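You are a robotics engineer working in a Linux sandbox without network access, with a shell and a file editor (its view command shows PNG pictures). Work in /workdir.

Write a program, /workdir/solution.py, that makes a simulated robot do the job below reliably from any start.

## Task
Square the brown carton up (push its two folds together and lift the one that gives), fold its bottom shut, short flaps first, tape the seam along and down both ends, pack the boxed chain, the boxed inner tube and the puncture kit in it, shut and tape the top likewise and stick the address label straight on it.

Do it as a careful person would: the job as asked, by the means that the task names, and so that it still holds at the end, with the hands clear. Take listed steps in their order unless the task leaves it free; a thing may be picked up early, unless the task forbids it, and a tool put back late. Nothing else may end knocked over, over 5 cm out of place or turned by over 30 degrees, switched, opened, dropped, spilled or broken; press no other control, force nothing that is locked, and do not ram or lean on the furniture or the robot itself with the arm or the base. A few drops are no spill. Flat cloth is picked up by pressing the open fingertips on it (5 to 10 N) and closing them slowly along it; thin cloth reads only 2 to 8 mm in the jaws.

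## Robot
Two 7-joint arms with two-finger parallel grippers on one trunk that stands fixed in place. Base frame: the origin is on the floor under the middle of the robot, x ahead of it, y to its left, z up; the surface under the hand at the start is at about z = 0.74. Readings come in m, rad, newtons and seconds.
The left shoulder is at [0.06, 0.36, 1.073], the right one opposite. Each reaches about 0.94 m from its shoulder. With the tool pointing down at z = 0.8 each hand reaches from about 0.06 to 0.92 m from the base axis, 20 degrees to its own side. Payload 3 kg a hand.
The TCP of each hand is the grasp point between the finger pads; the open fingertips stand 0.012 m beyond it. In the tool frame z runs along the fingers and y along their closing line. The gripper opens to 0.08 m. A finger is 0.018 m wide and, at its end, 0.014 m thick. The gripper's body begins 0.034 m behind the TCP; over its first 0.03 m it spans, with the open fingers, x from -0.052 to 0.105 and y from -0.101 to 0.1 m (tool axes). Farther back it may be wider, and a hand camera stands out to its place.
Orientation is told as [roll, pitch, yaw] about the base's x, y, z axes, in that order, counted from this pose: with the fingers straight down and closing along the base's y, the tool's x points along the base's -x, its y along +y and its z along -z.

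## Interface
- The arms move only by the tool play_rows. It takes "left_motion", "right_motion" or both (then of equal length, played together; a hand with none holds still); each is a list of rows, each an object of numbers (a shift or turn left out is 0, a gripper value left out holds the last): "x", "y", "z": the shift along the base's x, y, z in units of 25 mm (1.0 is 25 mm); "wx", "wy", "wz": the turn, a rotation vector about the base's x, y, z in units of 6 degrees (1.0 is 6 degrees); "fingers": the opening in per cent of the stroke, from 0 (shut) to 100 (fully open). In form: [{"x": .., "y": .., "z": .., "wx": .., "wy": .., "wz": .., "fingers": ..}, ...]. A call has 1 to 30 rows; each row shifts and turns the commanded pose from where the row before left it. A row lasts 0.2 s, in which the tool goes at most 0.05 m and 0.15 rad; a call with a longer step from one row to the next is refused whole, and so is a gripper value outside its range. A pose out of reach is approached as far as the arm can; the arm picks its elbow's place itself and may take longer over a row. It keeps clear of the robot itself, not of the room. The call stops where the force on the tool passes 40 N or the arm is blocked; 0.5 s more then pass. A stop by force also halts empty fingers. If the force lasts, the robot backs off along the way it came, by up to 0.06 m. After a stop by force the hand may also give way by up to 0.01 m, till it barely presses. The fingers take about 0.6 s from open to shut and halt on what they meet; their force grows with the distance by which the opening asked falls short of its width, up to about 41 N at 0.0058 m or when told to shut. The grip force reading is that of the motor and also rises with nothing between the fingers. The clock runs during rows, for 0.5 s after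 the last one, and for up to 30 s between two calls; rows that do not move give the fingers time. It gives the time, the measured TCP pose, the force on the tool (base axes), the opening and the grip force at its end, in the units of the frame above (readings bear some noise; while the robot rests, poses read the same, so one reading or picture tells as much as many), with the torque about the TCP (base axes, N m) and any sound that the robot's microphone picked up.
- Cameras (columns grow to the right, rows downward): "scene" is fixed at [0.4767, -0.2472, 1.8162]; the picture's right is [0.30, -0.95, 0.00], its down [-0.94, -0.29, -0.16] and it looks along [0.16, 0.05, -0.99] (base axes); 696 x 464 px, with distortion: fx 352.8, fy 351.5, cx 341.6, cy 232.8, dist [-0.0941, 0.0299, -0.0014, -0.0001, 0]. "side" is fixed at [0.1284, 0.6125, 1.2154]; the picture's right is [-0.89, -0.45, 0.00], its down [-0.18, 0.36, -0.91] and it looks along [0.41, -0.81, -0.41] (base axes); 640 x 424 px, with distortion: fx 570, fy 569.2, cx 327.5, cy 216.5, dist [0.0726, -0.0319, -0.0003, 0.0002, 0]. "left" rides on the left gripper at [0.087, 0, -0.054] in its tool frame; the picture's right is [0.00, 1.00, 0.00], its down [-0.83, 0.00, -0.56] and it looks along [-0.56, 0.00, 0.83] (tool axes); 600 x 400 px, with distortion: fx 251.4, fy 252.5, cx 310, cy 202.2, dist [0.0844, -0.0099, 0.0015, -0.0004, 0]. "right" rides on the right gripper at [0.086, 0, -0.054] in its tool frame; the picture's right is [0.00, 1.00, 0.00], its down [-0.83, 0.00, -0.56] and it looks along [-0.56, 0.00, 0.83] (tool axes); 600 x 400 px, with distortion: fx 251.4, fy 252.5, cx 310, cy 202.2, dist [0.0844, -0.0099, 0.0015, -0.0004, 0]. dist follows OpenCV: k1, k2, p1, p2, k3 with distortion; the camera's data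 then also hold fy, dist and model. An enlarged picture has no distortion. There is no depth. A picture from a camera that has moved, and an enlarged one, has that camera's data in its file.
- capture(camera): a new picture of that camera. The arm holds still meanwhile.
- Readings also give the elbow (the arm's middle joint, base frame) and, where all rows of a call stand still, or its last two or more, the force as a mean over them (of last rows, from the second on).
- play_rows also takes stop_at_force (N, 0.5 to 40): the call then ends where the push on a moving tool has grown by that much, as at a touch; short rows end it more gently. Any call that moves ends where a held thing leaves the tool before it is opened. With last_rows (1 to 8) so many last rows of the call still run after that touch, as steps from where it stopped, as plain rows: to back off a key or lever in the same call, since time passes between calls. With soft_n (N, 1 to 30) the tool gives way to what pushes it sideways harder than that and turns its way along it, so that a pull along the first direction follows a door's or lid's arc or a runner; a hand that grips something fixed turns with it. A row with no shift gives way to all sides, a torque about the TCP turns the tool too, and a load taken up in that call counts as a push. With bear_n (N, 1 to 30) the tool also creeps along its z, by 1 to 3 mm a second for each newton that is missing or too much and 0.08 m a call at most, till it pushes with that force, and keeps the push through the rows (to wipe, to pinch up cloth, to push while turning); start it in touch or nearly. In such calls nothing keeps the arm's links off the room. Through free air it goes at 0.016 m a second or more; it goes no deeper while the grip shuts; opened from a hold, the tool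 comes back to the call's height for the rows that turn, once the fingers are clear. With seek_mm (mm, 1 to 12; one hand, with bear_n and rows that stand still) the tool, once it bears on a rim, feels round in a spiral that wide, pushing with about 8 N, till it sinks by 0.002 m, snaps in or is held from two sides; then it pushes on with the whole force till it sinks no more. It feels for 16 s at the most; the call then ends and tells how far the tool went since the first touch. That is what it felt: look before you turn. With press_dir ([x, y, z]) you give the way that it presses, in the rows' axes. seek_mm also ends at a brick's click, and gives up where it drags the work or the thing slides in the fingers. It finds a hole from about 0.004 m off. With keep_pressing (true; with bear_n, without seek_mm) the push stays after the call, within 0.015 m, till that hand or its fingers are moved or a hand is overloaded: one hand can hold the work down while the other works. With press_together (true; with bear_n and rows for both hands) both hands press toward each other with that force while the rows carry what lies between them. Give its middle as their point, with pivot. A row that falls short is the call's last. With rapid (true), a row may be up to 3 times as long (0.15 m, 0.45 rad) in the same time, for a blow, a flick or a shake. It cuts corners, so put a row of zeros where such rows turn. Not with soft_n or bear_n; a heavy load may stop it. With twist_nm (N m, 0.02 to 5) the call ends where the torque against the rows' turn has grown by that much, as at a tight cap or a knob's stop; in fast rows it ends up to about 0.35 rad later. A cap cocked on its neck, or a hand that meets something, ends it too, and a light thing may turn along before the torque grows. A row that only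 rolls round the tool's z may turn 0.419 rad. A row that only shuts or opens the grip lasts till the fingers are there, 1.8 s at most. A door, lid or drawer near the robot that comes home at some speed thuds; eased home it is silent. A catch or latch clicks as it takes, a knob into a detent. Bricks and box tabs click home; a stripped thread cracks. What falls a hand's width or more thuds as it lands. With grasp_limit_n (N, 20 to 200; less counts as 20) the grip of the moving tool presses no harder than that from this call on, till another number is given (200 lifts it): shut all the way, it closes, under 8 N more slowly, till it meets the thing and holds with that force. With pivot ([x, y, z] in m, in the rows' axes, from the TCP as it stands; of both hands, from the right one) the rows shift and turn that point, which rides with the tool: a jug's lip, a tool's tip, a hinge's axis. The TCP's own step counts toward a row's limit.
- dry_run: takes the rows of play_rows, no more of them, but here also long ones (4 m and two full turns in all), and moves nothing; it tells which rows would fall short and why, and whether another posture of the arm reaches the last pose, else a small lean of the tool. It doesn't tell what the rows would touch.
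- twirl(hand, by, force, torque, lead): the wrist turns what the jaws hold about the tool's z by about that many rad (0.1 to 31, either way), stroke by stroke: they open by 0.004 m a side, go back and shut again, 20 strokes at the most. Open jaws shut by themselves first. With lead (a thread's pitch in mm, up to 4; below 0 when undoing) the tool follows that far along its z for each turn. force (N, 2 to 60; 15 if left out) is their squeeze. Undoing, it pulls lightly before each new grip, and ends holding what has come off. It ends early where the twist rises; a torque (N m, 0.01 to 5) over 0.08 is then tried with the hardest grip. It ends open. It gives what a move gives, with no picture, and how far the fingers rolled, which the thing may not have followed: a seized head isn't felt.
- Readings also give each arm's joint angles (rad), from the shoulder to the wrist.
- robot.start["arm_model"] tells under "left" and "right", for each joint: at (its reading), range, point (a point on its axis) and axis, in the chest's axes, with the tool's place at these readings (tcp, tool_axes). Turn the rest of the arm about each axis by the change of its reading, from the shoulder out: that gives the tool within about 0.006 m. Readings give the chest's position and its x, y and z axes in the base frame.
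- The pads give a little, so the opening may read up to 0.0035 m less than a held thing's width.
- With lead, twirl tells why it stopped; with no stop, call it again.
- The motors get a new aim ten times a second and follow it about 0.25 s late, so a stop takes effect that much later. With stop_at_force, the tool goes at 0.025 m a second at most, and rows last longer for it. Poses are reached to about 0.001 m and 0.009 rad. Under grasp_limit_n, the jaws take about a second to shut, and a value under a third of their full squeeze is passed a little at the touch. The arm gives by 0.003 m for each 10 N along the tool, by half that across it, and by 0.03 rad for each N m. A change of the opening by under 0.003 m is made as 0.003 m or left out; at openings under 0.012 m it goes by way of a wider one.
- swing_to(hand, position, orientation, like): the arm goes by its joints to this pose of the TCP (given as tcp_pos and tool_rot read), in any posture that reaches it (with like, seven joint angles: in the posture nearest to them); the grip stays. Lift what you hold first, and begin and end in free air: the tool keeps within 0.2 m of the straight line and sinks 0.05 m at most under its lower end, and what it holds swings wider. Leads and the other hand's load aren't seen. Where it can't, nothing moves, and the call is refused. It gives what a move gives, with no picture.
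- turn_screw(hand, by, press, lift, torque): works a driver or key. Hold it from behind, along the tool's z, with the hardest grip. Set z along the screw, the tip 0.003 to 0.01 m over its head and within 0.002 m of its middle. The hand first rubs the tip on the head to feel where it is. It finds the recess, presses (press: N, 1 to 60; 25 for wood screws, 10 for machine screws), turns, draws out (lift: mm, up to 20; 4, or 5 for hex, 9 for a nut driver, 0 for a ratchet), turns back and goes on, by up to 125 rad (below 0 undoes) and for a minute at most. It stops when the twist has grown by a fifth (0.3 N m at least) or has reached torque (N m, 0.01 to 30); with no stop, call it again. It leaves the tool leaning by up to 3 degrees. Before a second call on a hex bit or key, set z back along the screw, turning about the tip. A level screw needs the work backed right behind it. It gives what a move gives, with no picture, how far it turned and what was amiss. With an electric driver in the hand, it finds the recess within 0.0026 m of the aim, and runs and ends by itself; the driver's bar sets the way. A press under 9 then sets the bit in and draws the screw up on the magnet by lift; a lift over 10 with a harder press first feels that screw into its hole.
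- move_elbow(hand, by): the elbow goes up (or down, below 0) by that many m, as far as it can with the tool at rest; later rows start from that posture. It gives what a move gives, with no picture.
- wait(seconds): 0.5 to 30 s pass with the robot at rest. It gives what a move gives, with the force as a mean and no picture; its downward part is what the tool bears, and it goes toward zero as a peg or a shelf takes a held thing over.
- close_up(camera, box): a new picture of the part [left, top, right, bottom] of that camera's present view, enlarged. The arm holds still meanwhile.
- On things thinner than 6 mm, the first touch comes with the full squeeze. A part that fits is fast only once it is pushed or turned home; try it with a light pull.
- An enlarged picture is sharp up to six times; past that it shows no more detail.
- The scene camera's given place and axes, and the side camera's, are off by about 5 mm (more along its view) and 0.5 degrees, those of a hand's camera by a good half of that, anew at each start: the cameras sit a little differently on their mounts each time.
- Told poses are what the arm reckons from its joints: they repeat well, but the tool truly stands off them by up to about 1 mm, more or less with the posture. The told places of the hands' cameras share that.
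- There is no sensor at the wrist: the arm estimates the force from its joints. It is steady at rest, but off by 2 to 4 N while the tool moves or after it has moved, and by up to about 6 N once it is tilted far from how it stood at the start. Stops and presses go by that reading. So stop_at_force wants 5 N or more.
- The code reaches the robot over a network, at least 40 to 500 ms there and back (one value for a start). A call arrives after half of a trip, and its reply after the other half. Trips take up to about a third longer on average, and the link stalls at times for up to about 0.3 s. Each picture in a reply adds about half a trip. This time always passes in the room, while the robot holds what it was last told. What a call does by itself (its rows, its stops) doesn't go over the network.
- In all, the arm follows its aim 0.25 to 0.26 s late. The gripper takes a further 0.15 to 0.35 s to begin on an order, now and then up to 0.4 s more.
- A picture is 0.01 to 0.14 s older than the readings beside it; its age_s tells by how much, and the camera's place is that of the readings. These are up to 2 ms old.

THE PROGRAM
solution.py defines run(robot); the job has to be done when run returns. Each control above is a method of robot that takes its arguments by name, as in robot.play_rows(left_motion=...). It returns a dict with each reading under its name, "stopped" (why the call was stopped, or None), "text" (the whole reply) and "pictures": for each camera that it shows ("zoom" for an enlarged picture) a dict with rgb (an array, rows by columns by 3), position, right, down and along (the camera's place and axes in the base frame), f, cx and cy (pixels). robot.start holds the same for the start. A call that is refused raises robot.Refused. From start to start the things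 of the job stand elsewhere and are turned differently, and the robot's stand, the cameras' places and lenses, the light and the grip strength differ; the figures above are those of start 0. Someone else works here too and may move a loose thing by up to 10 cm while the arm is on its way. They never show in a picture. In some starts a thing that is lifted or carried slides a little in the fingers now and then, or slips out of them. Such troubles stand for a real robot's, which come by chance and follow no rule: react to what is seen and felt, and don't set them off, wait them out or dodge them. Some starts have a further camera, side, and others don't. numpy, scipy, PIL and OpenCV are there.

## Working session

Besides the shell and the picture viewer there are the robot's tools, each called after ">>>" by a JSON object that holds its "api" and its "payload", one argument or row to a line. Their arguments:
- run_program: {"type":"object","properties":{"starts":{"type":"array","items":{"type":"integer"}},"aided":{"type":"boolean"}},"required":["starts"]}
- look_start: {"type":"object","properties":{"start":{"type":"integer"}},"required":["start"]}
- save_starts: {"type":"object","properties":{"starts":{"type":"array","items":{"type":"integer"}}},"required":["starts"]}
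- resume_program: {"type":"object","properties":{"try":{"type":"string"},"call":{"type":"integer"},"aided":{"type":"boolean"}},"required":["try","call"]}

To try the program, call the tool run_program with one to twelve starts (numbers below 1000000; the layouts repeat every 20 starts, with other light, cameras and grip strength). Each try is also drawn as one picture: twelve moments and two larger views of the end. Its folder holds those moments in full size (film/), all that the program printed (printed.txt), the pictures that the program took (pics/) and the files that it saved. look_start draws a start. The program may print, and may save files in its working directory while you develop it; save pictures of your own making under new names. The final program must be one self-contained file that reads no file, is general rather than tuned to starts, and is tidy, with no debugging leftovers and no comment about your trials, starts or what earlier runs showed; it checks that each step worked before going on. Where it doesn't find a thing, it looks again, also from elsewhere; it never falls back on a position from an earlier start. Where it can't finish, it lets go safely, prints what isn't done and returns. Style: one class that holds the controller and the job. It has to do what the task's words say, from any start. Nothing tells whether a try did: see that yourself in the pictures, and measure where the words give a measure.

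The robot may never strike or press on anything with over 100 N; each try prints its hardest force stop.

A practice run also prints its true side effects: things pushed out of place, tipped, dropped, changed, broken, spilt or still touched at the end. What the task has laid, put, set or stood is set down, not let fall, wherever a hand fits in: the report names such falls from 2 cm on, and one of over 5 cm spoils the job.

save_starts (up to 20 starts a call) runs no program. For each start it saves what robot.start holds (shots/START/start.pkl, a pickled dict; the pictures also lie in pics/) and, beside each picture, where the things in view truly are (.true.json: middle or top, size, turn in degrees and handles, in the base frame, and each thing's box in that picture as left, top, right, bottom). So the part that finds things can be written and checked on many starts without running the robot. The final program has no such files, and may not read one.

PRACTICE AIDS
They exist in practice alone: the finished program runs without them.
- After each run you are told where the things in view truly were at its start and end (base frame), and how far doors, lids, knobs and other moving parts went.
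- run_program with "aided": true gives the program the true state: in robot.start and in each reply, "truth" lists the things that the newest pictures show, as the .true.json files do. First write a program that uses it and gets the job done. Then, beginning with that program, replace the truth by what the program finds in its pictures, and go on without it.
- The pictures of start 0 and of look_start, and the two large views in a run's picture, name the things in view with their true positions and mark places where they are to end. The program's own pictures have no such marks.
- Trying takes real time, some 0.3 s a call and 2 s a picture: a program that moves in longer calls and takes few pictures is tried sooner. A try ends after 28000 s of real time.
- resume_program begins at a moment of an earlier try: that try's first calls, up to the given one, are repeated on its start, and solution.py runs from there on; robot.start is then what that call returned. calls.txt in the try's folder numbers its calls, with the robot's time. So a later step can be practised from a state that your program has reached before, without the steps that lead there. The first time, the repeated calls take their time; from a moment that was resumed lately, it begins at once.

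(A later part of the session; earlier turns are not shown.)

```bash
cd /workdir && cat src/a_head.py src/a_paths.py
```

```text
"""Erect, pack, tape and label a carton with a two-armed robot.

Places are (x, y, heading in degrees) on the table. A hand pose is (TCP position,
tool axes as columns). A box is (centre, axes as columns, half sizes). Shapes and
hand paths are laid out in a thing's own frame, with heights above the table.
"""
import contextlib
import functools
import itertools
import math
import re
from types import SimpleNamespace

import cv2
import numpy as np
from scipy.optimize import least_squares
from scipy.spatial.transform import Rotation
from scipy.stats import siegelslopes

X, Y, Z = EYE = np.eye(3)
TABLE = 0.74
SIDE = {"left": 1, "right": -1}
STROKE = 0.08                                     # full opening of the jaws
CAMERA = np.array([0.087, 0, -0.054])             # in the tool frame
ROW_UNITS = np.repeat([0.025, math.radians(6)], 3)

# The carton, measured between the middles of its boards.
LENGTH, WIDTH, WALL, FLAP, BOARD = 0.224, 0.154, 0.091, 0.076, 0.004
FOLDS = 0.37                                      # fold to fold, lying flat
HINGE = {"inverted": FLAP + WALL, "upright": WALL + BOARD / 2}   # upper long flaps

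KIT, CHAIN, TUBE = "puncture kit", "boxed chain", "boxed inner tube"
TRAY_NAME, LABEL_NAME, GUN, FLAT = "tray", "label", "tape gun", "flat carton"
GOODS = {KIT: (0.085, 0.040, 0.024), CHAIN: (0.115, 0.052, 0.026), TUBE: (0.110, 0.045, 0.045)}
CEILING = {FLAT: 0.11, "lying": 0.19, "inverted": 0.265, "on end": 0.255, "upright": 0.195}
TRAY, TRAY_FLOOR = (0.19, 0.26, 0.014), 0.004
LABEL, LABEL_HEIGHT, LABEL_STIFF = (0.114, 0.076), 0.075, 0.038
CARTON_FIT = 0.15                                 # the least fit that counts as seeing the carton

# The tape gun lying on its side, x from the handle toward the roller.
GUN_GRIP = np.array([-0.031, -0.0178, 0.027])
GUN_ROLLER = np.array([0.1418, -0.0481, 0.029])
GUN_HUB = np.array([0.0362, 0.0103, 0.054])
GUN_SAG = 16                                      # degrees that it can turn in the jaws before it meets the hand

# Rough postures, from the shoulder to the wrist; the left arm's readings are mirrored.
BESIDE = (0.0, 0.6, 0.3, 1.9, 0.6, 0.9, -1.6)
ABOVE = (0.0, 0.3, 0.0, 2.2, 0.0, 0.7, 0.0)
WITH_GUN = (0.0, 0.6, 0.15, 1.64, 1.7, 1.26, 0.87)
WITH_LABEL = (-0.15, 0.61, 0.21, 1.97, -2.39, 0.3, 0.87)


class Failure(Exception):
    """A step could not be made to work."""


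def vec(*values):
    return np.array(values, float)


def unit(v):
    return v / np.linalg.norm(v, axis=-1, keepdims=True)


def sin(degrees):
    return np.sin(np.radians(degrees))


def cos(degrees):
    return np.cos(np.radians(degrees))


def wrap(degrees, middle=0.0, period=360.0):
    """The equivalent angle that is nearest to middle."""
    return (degrees - middle + period / 2) % period - period / 2 + middle


def rot(axis, degrees):
    return Rotation.from_rotvec(np.multiply.outer(np.radians(degrees), axis)).as_matrix()


def down(yaw):
    """Tool axes with the fingers pointing down."""
    return rot(Z, yaw) @ np.diag([-1.0, 1.0, -1.0])


def flank(side, lean, swing=0.0):
    """Tool axes on the +y or -y side of a thing: jaws along x, fingers leaning inward."""
    return rot(Y, -swing) @ rot(X, -side * lean) @ down(-side * 90)


def tip(point, axes, edge=0.0):
    """The hand pose that puts the fingertips (or an edge of them) at a point."""
    return point - axes @ vec(edge, 0, 0.012), axes


def origin(place):
    return vec(place[0], place[1], TABLE)


def placed(place, thing):
    """A hand pose or a box, from a thing's frame into the base frame."""
    turn = rot(Z, place[2])
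    return (origin(place) + turn @ thing[0], turn @ thing[1], *thing[2:])


def seen_from(place, pose):
    """A pose, from the base frame into a thing's frame."""
    turn = rot(Z, -place[2])
    return turn @ (pose[0] - origin(place)), turn @ pose[1]


def key_at(place, key):
    return {hand: placed(place, pose) for hand, pose in key.items()}


def shifted(place, x=0.0, y=0.0, heading=0.0):
    return vec(*(origin(place) + rot(Z, place[2]) @ vec(x, y, 0))[:2], place[2] + heading)


def block(x, y, z):
    """An axis-parallel box from its three ranges."""
    low, high = np.array([x, y, z], float).T
    return (low + high) / 2, EYE, (high - low) / 2


def hand_boxes(pose, gap):
    """Fingers, body, camera and wrist of a hand."""
    parts = [block((-0.03, 0.03), (-0.102, 0.102), (-0.1, -0.034)),
             block((-0.055, -0.03), (-0.02, 0.02), (-0.087, -0.046)),
             block((0.075, 0.113), (-0.018, 0.018), (-0.085, -0.052)),
             block((-0.088, 0.045), (-0.045, 0.045), (-0.155, -0.11)),
             block((-0.05, 0.05), (-0.05, 0.05), (-0.25, -0.155))]
    for s in (1, -1):
        parts += [block((-0.009, 0.009), sorted((s * gap / 2, s * (gap / 2 + 0.014))), (-0.01, 0.012)),
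                  block((-0.011, 0.011), sorted((s * gap / 2, s * (gap / 2 + 0.026))), (-0.034, -0.01))]
    return [(pose[0] + pose[1] @ c, pose[1] @ axes, half) for c, axes, half in parts]


def carton_boxes(stance, angles=(0, 0, 0, 0, 0)):
    """The boards of the squared carton.

    The angles are those of the upper flaps at -x, +x, -y and +y (0 is straight up,
    90 is shut) and the skew of the walls. Its length is along x, but along y when lying.
    """
    boards = []
    slant = rot(Z, angles[4])
    for i, s in enumerate((-1, 1)):
        walls = ((slant @ (s * Y * WIDTH / 2), rot(Z, s * 90), LENGTH, WALL, angles[2 + i]),
                 (s * X * LENGTH / 2, slant @ rot(Z, 90 - s * 90), WIDTH - BOARD, WALL - 2 * BOARD, angles[i]))
        for centre, axes, width, height, angle in walls:
            boards.append((centre, axes, vec(BOARD, width + BOARD, height) / 2))
            for up, bend in ((1, angle), (-1, 90 * (stance == "upright"))):
                flap = axes @ rot(Y, -up * bend)
                boards.append((centre + up * (Z * height + flap[:, 2] * FLAP) / 2, flap,
                               vec(BOARD, width - BOARD / 2, FLAP) / 2))
    if stance == "lying":
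        turn, middle = rot(Z, -90) @ rot(X, 90), Z * (WIDTH * cos(angles[4]) + BOARD) / 2
    elif stance == "on end":
        turn, middle = rot(Y, -90), vec(BOARD / 2 - FLAP, 0, LENGTH + BOARD) / 2
    else:
        turn, middle = EYE, Z * (HINGE[stance] - WALL / 2)
    return [(turn @ c + middle, turn @ axes, half) for c, axes, half in boards]


def flat_boxes():
    """The flat carton; the fold that gives is at -y."""
    boards, fold, slit = [], FOLDS / 2, (LENGTH - WIDTH) / 2
    for start, end, band, z in ((slit, fold, WALL / 2 - BOARD, (BOARD, 0.0105)), (-fold, slit, WALL / 2, (BOARD, 0.0125)),
                                (-slit, fold, WALL / 2, (0, BOARD)), (-fold, -slit, WALL / 2 - BOARD, (0, BOARD))):
        boards.append(block((-band, band), (start, end), z))
        boards += [block(sorted((s * band, s * (band + FLAP))), (start + 0.0028, end - 0.0028), z) for s in (1, -1)]
    return boards


def goods_boxes(name, floor=TRAY_FLOOR):
    size = vec(*GOODS[name])
    return [(Z * (floor + size[2] / 2), EYE, size / 2)]


def tray_boxes():
    x, y, z = TRAY[0] / 2, TRAY[1] / 2, (0, TRAY[2])
    return [box for s in (1, -1) for box in (block(sorted((s * x, s * (x - 0.008))), (-y, y), z),
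                                             block((-x, x), sorted((s * y, s * (y - 0.008))), z))]


def label_boxes(height):
    return [(Z * height, EYE, vec(*LABEL, 0.0004) / 2)]


def feeder_boxes():
    """The feeder, in the frame of the label that lies on it."""
    return [block((-0.034, 0.085), (-0.06, 0.06), (0, LABEL_HEIGHT - 0.001))]


def gun_boxes(under_handle=0.016):
    return [block((-0.152, -0.022), (-0.0288, -0.0068), (under_handle, 0.042)),
            block((-0.018, 0.09), (-0.044, 0.064), (0, 0.054)),
            block((0.09, 0.154), (-0.06, 0.0), (0, 0.054)),
            block((-0.045, -0.018), (-0.02, 0.032), (0, 0.02))]


SOLIDS = {name: goods_boxes(name) for name in GOODS} | {
    TRAY_NAME: [(Z * TRAY[2] / 2, EYE, vec(*TRAY) / 2)], GUN: gun_boxes(0),
    LABEL_NAME: feeder_boxes() + [block((-LABEL[0] / 2, 0), (-LABEL[1] / 2, LABEL[1] / 2), (0.03, LABEL_HEIGHT))]}


def outline(boxes, spacing=0.007, shortest=0.008):
    """Points along the edges of boxes, with the directions of those edges."""
    points, directions = [], []
    for centre, axes, half in boxes:
        for k in range(3):
            if 2 * half[k] < shortest:
                continue
            count = max(2, round(2 * half[k] / spacing))
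            along = np.outer((2 * np.arange(count) + 1) / count - 1, axes[:, k] * half[k])
            a, b = (axes[:, j] * half[j] for j in range(3) if j != k)
            for corner in (a + b, a - b, b - a, -a - b):
                points.append(centre + corner + along)
                directions.append(np.tile(axes[:, k], (count, 1)))
    return np.vstack(points), np.vstack(directions)


def shape(boxes, rings=(), colour=None):
    """What a camera sees of a thing: solid boxes, edges (also level rings) and the first box's colour."""
    points, directions = outline(boxes)
    for centre, radius in rings:
        angles = np.linspace(0, 360, round(radius * 1000), endpoint=False)
        spokes = rot(Z, angles) @ X
        points = np.vstack([points, centre + radius * spokes])
        directions = np.vstack([directions, np.cross(Z, spokes)])
    return SimpleNamespace(boxes=boxes, points=points, directions=directions, colour=colour)


def colours_of(rgb, usual):
    """Hue, saturation, and brightness as a multiple of the usual one."""
    hue, saturation, value = cv2.split(cv2.cvtColor(rgb.astype(np.float32), cv2.COLOR_RGB2HSV))
    return hue, saturation, value / usual


def tint(hue, span, saturation):
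    return lambda h, s, v: (abs(wrap(h - hue)) < span) & (s > saturation)


def cloth_colour(h, s, v):
    return tint(10, 12, 0.55)(h, s, v) | tint(220, 25, 0.25)(h, s, v)


SHAPES = {
    KIT: shape(goods_boxes(KIT), colour=tint(278, 35, 0.15)),
    CHAIN: shape(goods_boxes(CHAIN), colour=lambda h, s, v: tint(24, 12, 0.2)(h, s, v) & (v * (0.3 + s) > 1.05)),
    TUBE: shape(goods_boxes(TUBE), colour=tint(175, 35, 0.15)),
    GUN: shape(gun_boxes()[:1], [(GUN_HUB, 0.037), (GUN_HUB, 0.054), (vec(*GUN_ROLLER[:2], 0.055), 0.012)], tint(0, 13, 0.45)),
    LABEL_NAME: shape(label_boxes(LABEL_HEIGHT), colour=lambda h, s, v: (s < 0.28) & (v > 1.15)),
    TRAY_NAME: shape(tray_boxes()),
    FLAT: shape(flat_boxes())}


def hidden(points, eye, boxes):
    """Which points have a box between them and the eye."""
    blocked = np.zeros(len(points), bool)
    for centre, axes, half in boxes:
        start, way = (points - centre) @ axes, (eye - points) @ axes + 1e-12
        half = np.maximum(half - 0.0004, 0.0001)
        a, b = (-half - start) / way, (half - start) / way
        blocked |= np.maximum(np.minimum(a, b).max(1), 0) < np.minimum(np.maximum(a, b).min(1), 0.9)
    return blocked


def distance(points, boxes):
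    """Signed distance from each point to the nearest box."""
    nearest = np.full(points.shape[:-1], 1.0)
    for centre, axes, half in boxes:
        outside = np.abs((points - centre) @ axes) - half
        gap = np.linalg.norm(np.maximum(outside, 0), axis=-1) + np.minimum(outside.max(-1), 0)
        nearest = np.minimum(nearest, gap)
    return nearest


def spread(places, points):
    """The points of a thing in the base frame, for each of many places."""
    c, s = cos(places[:, 2:3]), sin(places[:, 2:3])
    x, y, z = points.T
    return np.stack(np.broadcast_arrays(places[:, :1] + c * x - s * y, places[:, 1:2] + s * x + c * y, z + TABLE), -1)


def lattice(middle, spans, steps):
    ranges = [m + step * np.arange(-round(span / step), round(span / step) + 1)
              for m, span, step in zip(middle, spans, steps)]
    return np.stack(np.meshgrid(*ranges, indexing="ij"), -1).reshape(-1, len(ranges))


# A key maps hands to (TCP position, tool axes, opening); a path is a list of keys.

def both(make):
    return {hand: make(side) for hand, side in SIDE.items()}


def raised(key, height):
    return {hand: (position + Z * height, *rest) for hand, (position, *rest) in key.items()}


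def lookout(target, bearing, radius=0.25, height=0.28):
    """A hand pose whose camera looks at a point, which it sees clear of the fingers."""
    axes = down(bearing - 180) @ rot(Y, 26 - math.degrees(math.atan2(radius, height)))
    return target + rot(Z, bearing) @ vec(radius, 0, height) - axes @ CAMERA, axes, STROKE


def parked(hand):
    return {hand: (vec(0.38, {"left": 0.38, "right": -0.5}[hand], 1.08), down(-60 * SIDE[hand]), STROKE)}


def other(hand):
    return "right" if hand == "left" else "left"


def dragging(half):
    """Fingertips on the walls of the flat carton."""
    return both(lambda s: (*tip(vec(0, s * half, 0.012), flank(s, 8)), 0.048))


def at_folds(left, right):
    """The fingertips' inner edges at the height of the flat carton's two hinges."""
    spots = {1: vec(0, left, 0.0045), -1: vec(0, right, 0.0095)}
    return both(lambda s: (*tip(spots[s], flank(s, 6 + 2 * s), -0.009), 0.048))


def squaring(fold=FOLDS / 2, span=FOLDS):
    """Paths that start the fold that gives, bend the carton well past square and ease it back."""
    def key(angle, roll, shift):
        squeeze = np.interp(angle, (2, 4, 6, 8, 10, 15, 25, 50), (8, 12, 14, 14, 12, 5, 3, 0)) / 1000
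        left = vec(0, fold - shift, 0.0045 + 0.22 * sin(roll))
        diagonal = rot(X, roll) @ vec(0, -0.22 - 0.15 * cos(angle), 0.15 * sin(angle))
        right = left + diagonal + unit(diagonal) * (span - FOLDS - squeeze)
        return {"left": (*tip(left, flank(1, max(8, angle - roll - 45)), -0.009), 0.048),
                "right": (*tip(right, flank(-1, min(4 + angle / 5, 8)), -0.009), 0.048)}

    start = [key(a, 0, max(0, a - 10) / 3000) for a in (2, 4, 6, 8, 10, 15, 25)]
    bend = [key(a, np.interp(a, (25, 50, 90, 135), (0, 5, 22, 47)), np.interp(a, (25, 135), (0.005, 0.11)))
            for a in range(30, 136, 5)]
    ease = [key(a, np.interp(a, (90, 135), (9, 47)), np.interp(a, (90, 135), (0.09, 0.11))) for a in range(130, 89, -5)]
    away = {"left": vec(0, 0.015, 0.02), "right": vec(0, -0.04, 0)}
    return start, bend, ease + [{hand: (p + away[hand], *rest) for hand, (p, *rest) in ease[-1].items()}]


def clamping(centre, half, lean, swing):
    """The fingertips of both hands on the two sides of a thing."""
    return both(lambda s: (*tip(centre + s * half * Y, flank(s, lean, swing), -0.009), 0.056))


def tumbling(size, grip, lean, swing, by, shift=0.0):
    """Paths that come up to a box, squeeze it, turn it a quarter about y, set it down and let go."""
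    def key(angle, lift, spare):
        centre = vec(shift * angle / by, 0, (size[2] * cos(angle) + size[0] * abs(sin(angle))) / 2 + lift)
        return clamping(centre + rot(Y, angle) @ grip, size[1] / 2 + spare, lean, swing - angle)

    return ([key(0, 0.02, 0.022), key(0, 0, 0.015)], [key(0, 0, -0.004)],
            [key(a, 0.012, -0.004) for a in np.linspace(0, by, 10)], [key(by, 0, -0.004)], [key(by, 0, 0.022)])


def standing_up(swing, skew=0.0):
    """The lying carton goes onto its top flaps."""
    return tumbling((2 * FLAP + WALL - 0.002, LENGTH + BOARD, WIDTH + BOARD), vec(0, 0.035 * sin(skew), 0.035), 45, swing, 90)


def turning_over():
    """The carton goes from its top flaps onto one end, and from there onto its bottom."""
    length, width, height = LENGTH + BOARD, WIDTH + BOARD, HINGE["inverted"] + BOARD / 2
    return (tumbling((length, width, height), vec(0, 0, 0.0375), 41, -62, -90),
            tumbling((height, width, length), vec(-0.0095, 0, 0), 41, -65, -90, 0.03))


def short_fold(stance, angle, radius, spare=0.0, yaws=(-90, 90)):
    """One finger of each upright hand on a short flap: the left at -x, the right at +x."""
    def pose(s):
        along, normal = vec(s * sin(angle), 0, cos(angle)), vec(-s * cos(angle), 0, sin(angle))
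        point = vec(-s * LENGTH / 2, 0, HINGE[stance] - BOARD) + along * radius + normal * (0.002 + spare)
        return (*tip(point - s * X * np.interp(angle, (90, 105), (0.054, 0.04)), down(yaws[s < 0])), STROKE)

    return both(pose)


def long_fold(stance, angle, radius=0.055, spare=0.0, outward=False):
    """The fingertips of each hand on the outside of a long flap, or on its inside to bend it outward."""
    def pose(s):
        lean = np.interp(-angle, (0, 40, 90), (22, 15, 8)) if outward else np.interp(angle, (-40, 0), (40, 32))
        axes, hinge = flank(s, lean), vec(0, s * WIDTH / 2, HINGE[stance])
        along, normal = vec(0, -s * sin(angle), cos(angle)), vec(0, s * cos(angle), sin(angle)) * (-1 if outward else 1)
        if angle <= -lean and not outward:
            return hinge + along * 0.075 + normal * 0.002 + axes @ vec(0.009 + spare, 0, 0.003), axes, STROKE
        thickness = 0.009 * (abs(normal @ axes[:, 0]) + abs(normal @ axes[:, 2]))
        return hinge + along * radius + normal * (0.002 + thickness + spare) - axes[:, 2] * 0.003, axes, STROKE

    return both(pose)


def splaying():
    """Paths that bend the long top flaps far outward, and leave them again."""
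    arc = ((0, 0.06), (10, 0.06), (20, 0.06), (35, 0.055), (50, 0.055), (65, 0.055), (80, 0.05), (95, 0.05),
           (110, 0.05), (125, 0.05), (135, 0.05))
    return ([long_fold("upright", 0, r, 0.008, True) for r in (0.11, 0.06)]
            + [long_fold("upright", -a, r, 0, True) for a, r in arc],
            [long_fold("upright", -a, 0.05, 0.005, True) for a in (120, 105, 90, 75, 60)])


def scooping(hand):
    """A hand gets under a splayed long flap and brings it up and over."""
    position, axes, opening = long_fold("upright", -85, spare=0.008)[hand]
    return ([{hand: (position - axes[:, 2] * back + Z * up, axes, opening)} for back, up in ((0.05, 0.06), (0.05, 0), (0, 0))]
            + [{hand: long_fold("upright", a)[hand]} for a in (-80, -65, -50, -40, -25, -10, 0, 15, 30, 45, 60)])


def holding(x, y, height, axes, opening=STROKE):
    """The outer edges of the fingertips at a point."""
    return (*tip(vec(x, y, height), axes, 0.009), opening)


def taping(stance, hold=down(0), lift=0.0):
    """The gun's paths: beside the far end, up it, to the middle, on to the near end, down it, the cut, away.

    hold is the tool's axes in the gun's frame. A station is the roller's place and the gun's pitch.
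    On the upright carton the tails stop half way down, where those of the bottom begin.
    """
    def key(x, z, pitch):
        roller, axes = vec(x, 0, HINGE[stance] + BOARD / 2 + lift + z), rot(Y, pitch) @ np.column_stack([-Z, X, -Y])
        return {"right": (roller + axes @ (GUN_GRIP - GUN_ROLLER), axes @ hold, None)}

    def path(*stations):
        return [key(*station) for station in stations]

    start, end = (-0.056, -0.053) if stance == "inverted" else (-0.044, -0.039)
    return SimpleNamespace(
        far_end=path((0.148, 0.04, 0), (0.142, start, 0), (0.1225, start, 0)),
        rise=path((0.1225, start, 0), (0.1225, 0, 0), (0.1235, 0.008, 0), (0.119, 0.014, 0), (0.106, 0.0145, 0), (0.104, 0.008, 0)),
        first_half=path((0, 0.008, 0)),
        second_half=path(*((x, 0.008, x * 58 / 0.108) for x in np.linspace(0, -0.108, 13))),
        descent=path((-0.113, 0.011, -58), (-0.124, 0.006, -58), (-0.128, -0.004, -58), (-0.125, -0.012, -58),
                     (-0.1215, -0.014, -58), (-0.1215, end, -58)),
        cut=path((-0.122, end, -51), (-0.123, end, -44), (-0.125, end, -36), (-0.127, end, -30), (-0.128, end, -23)),
        away=path((-0.17, end, -30), (-0.17, 0.04, -25)))


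def lowering(name, hand):
    """Where a hand lets go of a thing in the carton: the kit at the near end, the other two stacked in the middle."""
    x, floor, roll = {KIT: (-0.033, 0.008, 28), CHAIN: (0.001, 0.005, 0), TUBE: (0.001, 0.031, 0)}[name]
    _, width, height = GOODS[name]
    z = floor + (height - 0.002) * cos(roll) + width / 2 * sin(roll)
    return {hand: (vec(x, 0, z), rot(Y, roll) @ down(-90 * SIDE[hand]) @ rot(Y, 15), None)}


def grasping(name, hand, yaw, floor=TRAY_FLOOR):
    """The open jaws round the top of a thing that is to be packed."""
    _, width, height = GOODS[name]
    return {hand: (Z * (floor + height - 0.002), down(yaw) @ rot(Y, 15), width + 0.018)}


def pinching_ends(opening):
    """The jaws of both hands round the short flaps of the upright carton."""
    return both(lambda s: (vec(-s * LENGTH / 2, s * 0.045, 0.152), down(-s * 90), opening))


def label_hand(point, pitch, opening=None):
    """The right hand with its jaws one above the other, pointing along +x and down."""
    return {"right": (point, rot(Y, -pitch) @ down(90), opening)}


def peeling(height=LABEL_HEIGHT):
    """The way of the jaws round the label's free end."""
    edge = vec(-LABEL[0] / 2, 0, height)
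    return [label_hand(edge + vec(x, 0, z), 45, opening) for x, z, opening in
            ((-0.0177, 0.0297, 0.04), (0.0035, 0.0085, 0.04), (0.0125, 0.0255, 0.04))]


def laying(top):
    """The label's far end touches first; then the hand sinks and lays the rest down."""
    far = vec(0.05, -0.036, top)
    return [label_hand(far + vec(-back, 0, up), pitch) for back, up, pitch in
            ((0.088, 0.12, 35), (0.086, 0.07, 35), (0.094, 0.05, 45), (0.102, 0.022, 55))]


def work(boxes, *parts, errand=None, overhang=0.03):
    """What a piece of work asks of the carton's place.

    parts are (path, rough posture); an errand is a path in the base frame that must pass the carton.
    """
    hands = [box for path, _ in parts for key in path for p, axes, opening in key.values()
             for box in hand_boxes((p, axes), STROKE if opening is None else opening)]
    points = outline(hands + boxes, 0.012, 0)[0]
    points = points[np.argsort(points[:, 2])]
    points = points[np.unique(np.round(points[:, :2] / 0.012), axis=0, return_index=True)[1]]
    visitors = [box for key in errand or () for p, axes, _ in key.values() for box in hand_boxes((p, axes), STROKE)]
    return SimpleNamespace(parts=parts, low=points[points[:, 2] < 0.1], carton=outline(boxes, 0.015)[0],
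                           visitors=visitors, overhang=overhang)
```

```bash
cd /workdir && cat src/b_arm.py src/c_see.py
```

```text
class CartonPacker:
    """The robot's controller and the job."""

    def __init__(self, robot):
        self.robot, self.now = robot, dict(robot.start)
        self.arms = robot.start["arm_model"]
        self.chest = vec(*robot.start["chest position"]), np.transpose(robot.start["chest axes"])
        self.aim = {hand: self.pose(hand) for hand in SIDE}       # the poses that the rows shift
        self.mount = {hand: np.zeros(6) for hand in SIDE}         # errors of the cameras' told places
        self.load = {}                                            # hand -> (thing held, hand's pose on it)
        self.things, self.clutter, self.edge, self.gun_home = {}, [], 0.0, None
        self.place, self.stance, self.angles = None, FLAT, np.zeros(5)
        self.cuts = 0                                             # how often the tape was heard to part

    # ---------------------------------------------------------------------- arms

    def call(self, control, **arguments):
        reply = getattr(self.robot, control)(**arguments)
        self.now.update(reply)
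        self.cuts += len(re.findall(r"\bsnap\b", reply.get("text", "")))
        return reply

    def pose(self, hand):
        return (vec(*self.now[hand + "_tcp_pos"]),
                Rotation.from_euler("xyz", self.now[hand + "_tool_rot"]).as_matrix() @ down(0))

    def gap(self, hand):
        return self.now[hand + "_finger_gap"]

    def force(self, hand):
        return vec(*self.now[hand + "_force"])

    def move(self, path, place=None, speed=0.012, turn=0.1, slack=0.006, **options):
        """Play a path, with at most that speed and turn in a row; tells whether a touch ended it."""
        aim, rows = dict(self.aim), {hand: [] for key in path for hand in key}
        for key in path:
            key = key if place is None else key_at(place, key)
            steps = {hand: np.zeros(6) for hand in rows}
            for hand, (position, axes, _) in key.items():
                steps[hand] = np.r_[position - aim[hand][0], Rotation.from_matrix(axes @ aim[hand][1].T).as_rotvec()]
                aim[hand] = position, axes
            count = max(1, *(math.ceil(max(np.linalg.norm(step[:3]) / speed, np.linalg.norm(step[3:]) / turn) - 0.02)
                             for step in steps.values()))
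            for hand, step in steps.items():
                row = dict(zip(("x", "y", "z", "wx", "wy", "wz"), (step / count / ROW_UNITS).tolist()))
                if hand in key and key[hand][2] is not None:
                    row["fingers"] = min(100.0, 100 * float(key[hand][2]) / STROKE)
                rows[hand] += [row] * count
        short = {}
        for first in range(0, len(next(iter(rows.values()))), 30):
            reply = self.call("play_rows", **{hand + "_motion": some[first:first + 30] for hand, some in rows.items()}, **options)
            for hand, line in re.findall(r"(left|right) hand out of reach(.*)", reply["text"]):
                short[hand] = max(map(float, re.findall(r"short by ([\d.]+) m", line)), default=0.0)
            stopped = reply["stopped"] or ("a pose is out of reach" if max(short.values(), default=0) > slack else None)
            if stopped:
                break
        for hand in rows:
            self.aim[hand] = self.pose(hand) if stopped or hand in short or "bear_n" in options else aim[hand]
        if stopped and "as much as was asked" not in stopped:
            raise Failure(stopped)
        return bool(stopped)

    def gently(self, path, place=None, limit=9, **options):
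        """Play a path on which the hands should meet no more than a small force."""
        if self.move(path, place, stop_at_force=limit, **options):
            raise Failure("a hand met something in its way")

    def step(self, shifts, **options):
        """Shift hands along the base's axes."""
        return self.move([{hand: (self.aim[hand][0] + shift, self.aim[hand][1], None) for hand, shift in shifts.items()}],
                         **options)

    def grip(self, hands, opening, limit=200):
        self.call("play_rows", grasp_limit_n=limit,
                  **{hand + "_motion": [{"fingers": 100 * float(opening) / STROKE}] * 3 for hand in hands})

    def pause(self, seconds):
        self.call("wait", seconds=seconds)

    def swing(self, hand, pose, posture):
        """Take an arm by its joints to a pose, in about that posture."""
        self.call("swing_to", hand=hand, position=pose[0].tolist(), like=list(posture),
                  orientation=Rotation.from_matrix(pose[1] @ down(0).T).as_euler("xyz").tolist())
        self.aim[hand] = self.pose(hand)

    def reach_below(self, hand, axes):
        """How far a hand and its load reach below the TCP."""
        boxes = hand_boxes((np.zeros(3), axes), STROKE)
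        if hand in self.load:
            name, (position, hold) = self.load[hand]
            boxes += [(axes @ hold.T @ (c - position), axes @ hold.T @ a, half) for c, a, half in SOLIDS[name]]
        return max(abs(a[2]) @ half - c[2] for c, a, half in boxes)

    def travel(self, key, place=None, ceiling=None, speed=0.045, slack=0.008):
        """Bring hands to poses through the free air over the work, turning each the way its wrist can."""
        def attitude(hand, axes):
            tilt = Rotation.align_vectors([axes[:, 2]], [-Z])[0]
            level = tilt.inv().apply(axes[:, 1])
            return np.r_[tilt.as_rotvec(), wrap(math.degrees(math.atan2(-level[0], level[1])), -45 * SIDE[hand])]

        key = key if place is None else key_at(place, key)
        floor = TABLE + (ceiling or CEILING[self.stance])
        self.aim.update({hand: self.pose(hand) for hand in key})
        ends = {hand: (np.r_[self.aim[hand][0], attitude(hand, self.aim[hand][1])], np.r_[goal[0], attitude(hand, goal[1])])
                for hand, goal in key.items()}
        pieces = max(math.ceil(np.linalg.norm((b - a) * vec(0, 0, 0, 2, 2, 2, 0.025)) + 0.01) for a, b in ends.values())
        path = [{} for _ in range(pieces + 1)]
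        for hand, (a, b) in ends.items():
            for number, between in enumerate(np.linspace(a, b, pieces + 1)):
                axes = Rotation.from_rotvec(between[3:6]).as_matrix() @ down(between[6])
                height = max(between[2], floor + self.reach_below(hand, axes))
                path[number][hand] = vec(*between[:2], height), axes, key[hand][2] if number else None
        self.move(path, speed=speed, turn=0.14, slack=0.1)
        for hand in key:
            if abs(self.now[hand + "_joint angles"][2]) > 1.15 and hand not in self.load:
                self.raise_elbow(hand, floor)
        self.move([path[-1], key], speed=speed, turn=0.14, slack=slack)

    def raise_elbow(self, hand, floor):
        """Undo the drift of an elbow that has swung far to one side."""
        position, axes = self.pose(hand)
        position[2] = max(position[2], floor + self.reach_below(hand, axes) + 0.05)
        self.move([{hand: (position, axes, None)}], speed=0.04, slack=0.1)
        joints = self.now[hand + "_joint angles"]
        with contextlib.suppress(self.robot.Refused):
            self.swing(hand, self.pose(hand), (0, 0.3, 0.2, joints[3], 0, *joints[5:]))

    # ------------------------------------------------------------------ pictures

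    def develop(self, hand, picture):
        """Turn a picture into a view: no distortion, with the camera's place."""
        rgb = np.ascontiguousarray(picture["rgb"], np.uint8)
        lens = np.array([[picture["f"], 0, picture["cx"]],
                         [0, picture.get("fy", picture["f"]), picture["cy"]], [0, 0, 1.0]])
        valid = np.ones(rgb.shape[:2], np.uint8)
        if picture.get("dist") is not None:
            maps = cv2.initUndistortRectifyMap(lens, vec(*picture["dist"]), None, lens, rgb.shape[1::-1], cv2.CV_32F)
            rgb, valid = cv2.remap(rgb, *maps, cv2.INTER_CUBIC), cv2.remap(valid, *maps, cv2.INTER_NEAREST)
        view = SimpleNamespace(
            hand=hand, rgb=rgb, lens=lens, eye=vec(*picture["position"]), edges={},
            axes=np.column_stack([picture[k] for k in ("right", "down", "along")]),
            valid=cv2.erode(valid, np.ones((11, 11)), borderValue=0),
            robot=[box for h in SIDE for box in hand_boxes(self.pose(h), self.gap(h))])
        self.remount(view, self.mount[hand])
        return view

    @staticmethod
    def remount(view, error):
        view.eye = view.eye + view.axes @ error[:3]
        view.axes = view.axes @ Rotation.from_rotvec(error[3:]).as_matrix()

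    @staticmethod
    def project(view, points):
        pixels = (points - view.eye) @ (view.axes @ view.lens.T)
        return (pixels[..., :2] / np.maximum(pixels[..., 2:], 1e-3)).astype(np.float32)

    def sample(self, view, points):
        """The colours at a grid of points, and which of those are in plain sight."""
        pixels = self.project(view, points)
        if not hasattr(view, "clear"):
            view.clear = view.valid.copy()
            for box in view.robot:
                corners = outline([box], 0.02, 0)[0]
                corners = corners[(corners - view.eye) @ view.axes[:, 2] > 0.03]
                if len(corners):
                    cv2.fillConvexPoly(view.clear, cv2.convexHull(self.project(view, corners).astype(np.int32)), 0)
            view.clear = cv2.erode(view.clear, np.ones((9, 9)))
        return (cv2.remap(view.rgb, pixels, None, cv2.INTER_LINEAR),
                cv2.remap(view.clear, pixels, None, cv2.INTER_NEAREST) > 0)

    def plan_view(self, view, height, pitch):
        """The table as seen from straight above: its points, colours and visibility."""
        x, y = np.meshgrid(np.arange(0.15, 1.1, pitch), np.arange(-0.85, 0.6, pitch), indexing="ij")
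        points = np.dstack([x, y, np.full(x.shape, TABLE + height)])
        rgb, seen = self.sample(view, points)
        return points, rgb, seen & (np.linalg.norm(points - view.eye, axis=-1) < 0.65)

    def calibrate(self, views):
        """Find how the hand cameras sit on their mounts, from features that several views share."""
        sift = cv2.SIFT_create(1500, contrastThreshold=0.02)
        rays, marks = [], []
        for view in views:
            points, rgb, seen = self.plan_view(view, 0.03, 0.0012)
            grey = cv2.cvtColor(rgb, cv2.COLOR_RGB2GRAY)
            found = sift.detect(grey, cv2.erode(seen.astype(np.uint8), np.ones((9, 9))))
            found = list({k.pt: k for k in found if k.size < 14}.values())
            for k in found:
                k.angle = 0
            found, described = sift.compute(grey, found)
            spots = np.array([(k.pt[1], k.pt[0], 0) for k in found]) - (0.25, 0.25, 0)
            rays.append(unit(points[0, 0] + 0.0012 * spots - view.eye))
            marks.append(unit(described))

        def miss(eye_a, ray_a, eye_b, ray_b):
            return (unit(np.cross(ray_a, ray_b)) * (eye_b - eye_a)).sum(-1)

        matches = []
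        for i, j in itertools.combinations(range(len(views)), 2):
            alike = marks[i] @ marks[j].T
            a, b = np.arange(len(alike)), alike.argmax(1)
            good = (alike.argmax(0)[b] == a) & (alike[a, b] > 0.88)
            a, b = rays[i][a[good]], rays[j][b[good]]
            normal = np.cross(b, np.cross(a, b))
            height = views[i].eye[2] + a[:, 2] * (normal @ (views[j].eye - views[i].eye)) / (normal * a).sum(1)
            good = ((abs(miss(views[i].eye, a, views[j].eye, b)) < 0.018) & ((a * b).sum(1) < 0.99)
                    & (height > TABLE - 0.04) & (height < TABLE + 0.2))
            weight = min(1.0, 5 / math.sqrt(good.sum() + 1))
            matches += [(i, j, p @ views[i].axes, q @ views[j].axes, weight) for p, q in zip(a[good], b[good])]
        if len(matches) < 100:
            return False
        first, second, ray_a, ray_b, weight = (np.array(column) for column in zip(*matches))
        axes, eyes = np.array([v.axes for v in views]), np.array([v.eye for v in views])
        owner = [list(SIDE).index(v.hand) for v in views]
        mount_spread, arm_spread = vec(2, 2, 4, 4, 4, 4) / 1e3, vec(4, 4, 4, 8, 8, 8) / 1e4

        def residuals(x, scale):
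            error = x[:12].reshape(2, 6)[owner] * mount_spread + x[12:].reshape(-1, 6) * arm_spread
            eye = eyes + np.einsum("nij,nj->ni", axes, error[:, :3])
            turned = axes @ Rotation.from_rotvec(error[:, 3:]).as_matrix()
            e = miss(eye[first], np.einsum("nij,nj->ni", turned[first], ray_a),
                     eye[second], np.einsum("nij,nj->ni", turned[second], ray_b)) / scale
            return np.r_[weight * np.sign(e) * np.sqrt(np.log1p(e * e)) * scale / 0.0007, x]

        x = np.zeros(12 + 6 * len(views))
        for scale in (0.005, 0.002, 0.001, 0.0007):
            x = least_squares(residuals, x, max_nfev=8, args=(scale,)).x
        errors = dict(zip(SIDE, x[:12].reshape(2, 6) * mount_spread))
        for view in views:
            self.remount(view, errors[view.hand])
        self.mount = {h: self.mount[h] + errors[h] for h in SIDE}
        return True

    # ------------------------------------------------------------- fitting shapes

    @staticmethod
    def edge_maps(view, slack):
        """For 12 directions, how plainly an edge runs within slack pixels of each pixel."""
        if 0 not in view.edges:
            light = np.log(view.rgb.astype(np.float32) + 12)
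            row, column = np.mgrid[-7:8, -7:8]
            strengths = []
            for angle in np.arange(12) * 15:
                along, across = column * cos(angle) + row * sin(angle), row * cos(angle) - column * sin(angle)
                kernel = across * np.exp(-(along / 2.8) ** 2 / 2 - (across / 0.9) ** 2 / 2)
                strengths.append(np.linalg.norm(cv2.filter2D(light, -1, kernel / abs(kernel).sum() * 2), axis=-1))
            strengths = np.array(strengths)
            peak = cv2.dilate(strengths.max(0), np.ones((3, 3)))
            floor = 1.2 * np.median(strengths[:, view.valid > 0]) + 0.015
            background = np.array([cv2.blur(s, (9, 9)) for s in strengths])
            crisp = np.maximum(strengths - 0.7 * background, 0)
            view.edges[0] = (crisp / (crisp + floor) * (strengths / (peak + 1e-6)) ** 2 * view.valid).astype(np.float32)
        if slack not in view.edges:
            disc = cv2.getStructuringElement(cv2.MORPH_ELLIPSE, (2 * slack - 1,) * 2)
            view.edges[slack] = np.array([cv2.GaussianBlur(cv2.dilate(m, disc), (0, 0), 0.4 + slack / 2)
                                          for m in view.edges[0]])
        return view.edges[slack]

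    def score(self, views, thing, places, slack=0.0, others=(), stride=1):
        """For each place, how much of the thing's visible outline lies on edges of the views."""
        middle = places.mean(0)
        solids = [placed(middle, box) for box in thing.boxes] + list(others)
        near = np.ptp(places[:, :2], axis=0).max() < 0.05
        total, count = np.zeros(len(places)), np.zeros(len(places))
        for view in views:
            points = spread(middle[None], thing.points)[0]
            seen = np.flatnonzero(~hidden(points, view.eye, solids + (view.robot if near else [])))[::stride]
            if not len(seen):
                continue
            pixel = np.linalg.norm(points.mean(0) - view.eye) / view.lens[0, 0]
            maps = self.edge_maps(view, round(slack / pixel))
            height, width = maps.shape[1:]
            for part in np.array_split(np.arange(len(places)), 1 + len(places) // 4000):
                here = self.project(view, spread(places[part], thing.points[seen]))
                way = self.project(view, spread(places[part], (thing.points + 0.002 * thing.directions)[seen])) - here
                channel = np.round(np.arctan2(way[..., 1], way[..., 0]) * 12 / np.pi) % 12
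                inside = ((here > 5) & (here < (width - 6, height - 6))).all(-1)
                rows = (here[..., 1] + channel * height).astype(np.float32)
                values = cv2.remap(maps.reshape(-1, width), here[..., 0], rows, cv2.INTER_LINEAR)
                total[part] += (values * inside).sum(1)
                count[part] += inside.sum(1)
        return total / np.maximum(count, max(0.7 * count.max(), 10))

    def colour_match(self, views, thing, place):
        """1 if enough of a thing's top has its colour at this place, and less if not."""
        if thing.colour is None:
            return 1.0
        centre, _, half = thing.boxes[0]
        top = spread(place[None], centre + lattice((0, 0, 1), (0.9, 0.9, 0), (0.15, 0.15, 1)) * half)
        matches = [0.0]
        for view in views:
            rgb, seen = self.sample(view, top)
            if seen.mean() > 0.3:
                matches.append(thing.colour(*colours_of(rgb, np.median(view.rgb[::8, ::8].max(-1))))[seen].mean())
        return min(1.0, 0.4 + 3 * max(matches))

    def fit(self, views, thing, guess, reach=0.02, turn=6, others=()):
        """The place near a guess where a shape fits the views best, and how well it fits."""
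        lever = np.linalg.norm(thing.points[:, :2], axis=1).max()

        def grid(step):
            return vec(step, step, np.degrees(step / lever))

        steps = [0.009, 0.0045, 0.002, 0.0007][reach < 0.05:]
        places = lattice(guess, (reach, reach, turn), grid(steps[0]))
        scores = self.score(views, thing, places, 0.7 * steps[0], others, 1 + int(len(thing.points) * steps[0] / 1.5))
        results = []
        while len(results) < (3 if reach < 0.05 else 8) and scores.max() > 0:
            place = places[scores.argmax()]
            scores[(abs(places - place) < grid(1.6 * steps[0])).all(1)] = 0
            for span, step in zip(steps, steps[1:]):
                close = lattice(place, grid(span), grid(step))
                fine = self.score(views, thing, close, 0.7 * step * (step > 0.001), others)
                place = close[fine.argmax()]
            results.append((place, fine.max() * self.colour_match(views, thing, place)))
        return max(results, key=lambda result: result[1], default=(vec(*guess), 0.0))

    @staticmethod
    def patches(points, rgb, seen, wanted):
        """The places and sizes of the rectangles round the patches of a colour in a plan view."""
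        mask = (wanted(*colours_of(rgb, np.median(rgb[seen].max(-1)))) & seen).astype(np.uint8)
        mask = cv2.morphologyEx(mask, cv2.MORPH_CLOSE, np.ones((5, 5)))
        mask = cv2.morphologyEx(mask, cv2.MORPH_OPEN, np.ones((5, 5)))
        pitch = points[1, 0, 0] - points[0, 0, 0]
        for contour in cv2.findContours(mask, cv2.RETR_EXTERNAL, cv2.CHAIN_APPROX_SIMPLE)[0]:
            (column, row), size, angle = cv2.minAreaRect(contour)
            heading = wrap(90 * (size[0] > size[1]) - angle, 0, 180)
            yield vec(*points[0, 0, :2] + pitch * vec(row, column), heading), pitch * (np.sort(size)[::-1] + 1)

    def guesses(self, views, thing):
        """Rough places of a thing, from patches of its colour that have about its size."""
        found, (centre, _, half) = [], thing.boxes[0]
        for view in views:
            for place, size in self.patches(*self.plan_view(view, centre[2] + half[2], 0.002), thing.colour):
                found.append((abs(np.log(size / (2 * half[:2]))).sum(), place))
        places = []
        for misfit, place in sorted(found, key=lambda f: f[0]):
            if misfit < 1.3 and all(np.linalg.norm((place - other)[:2]) > 0.015 for other in places):
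                places.append(place)
        return [shifted(place + (0, 0, flip), *-centre[:2]) for place in places[:4]
                for flip in ((0, 180) if centre[0] else (0,))]

    def recognise(self, name, views, hint, thing=None):
        """Where a thing is in the views, or None: first near the hint, then wherever else it may be."""
        thing = thing or SHAPES[name]
        others = self.obstacles(without=(name, TRAY_NAME))
        enough = 0.36 if thing.colour else 0.24
        place, quality = self.fit(views, thing, hint, 0.014, 6, others)
        if quality < enough * 1.15:
            fits = [self.fit(views, thing, guess, 0.014, 12, others)
                    for guess in (self.guesses(views, thing) if thing.colour else ())]
            if max([q for _, q in fits], default=0) < enough:
                fits.append(self.fit(views, thing, hint, 0.15, 35, others))
            place, quality = max(fits + [(place, quality)], key=lambda f: f[1])
        self.quality = quality
        return vec(*place[:2], wrap(place[2], -90) if name == GUN else wrap(place[2], 0, 180)) if quality >= 0.85 * enough else None

    def read_table(self, views):
        """Find the table's front edge, and the heaps of cloth that the hands have to keep off."""
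        layers = [self.plan_view(view, 0.0, 0.004) for view in views]
        points, seen = layers[0][0], np.array([layer[2] for layer in layers])
        colours = np.ma.array([layer[1] for layer in layers], mask=np.repeat(~seen[..., None], 3, -1))
        rgb, seen = np.ma.median(colours, axis=0).filled(0).astype(np.uint8), seen.any(0)
        middle = seen & (abs(points[..., 1] + 0.12) < 0.4)
        wood = (middle & tint(30, 14, 0.33)(*colours_of(rgb, 1))).sum(1) / (middle.sum(1) + 20)
        self.edge = points[np.argmax(np.convolve(wood > 0.5, np.ones(6), "valid") == 6), 0, 0] - 0.004
        self.clutter = [placed(place, (Z * 0.021, EYE, vec(*size, 0.042) / 2))
                        for place, size in self.patches(points, rgb, seen, cloth_colour) if size[1] > 0.11]
```

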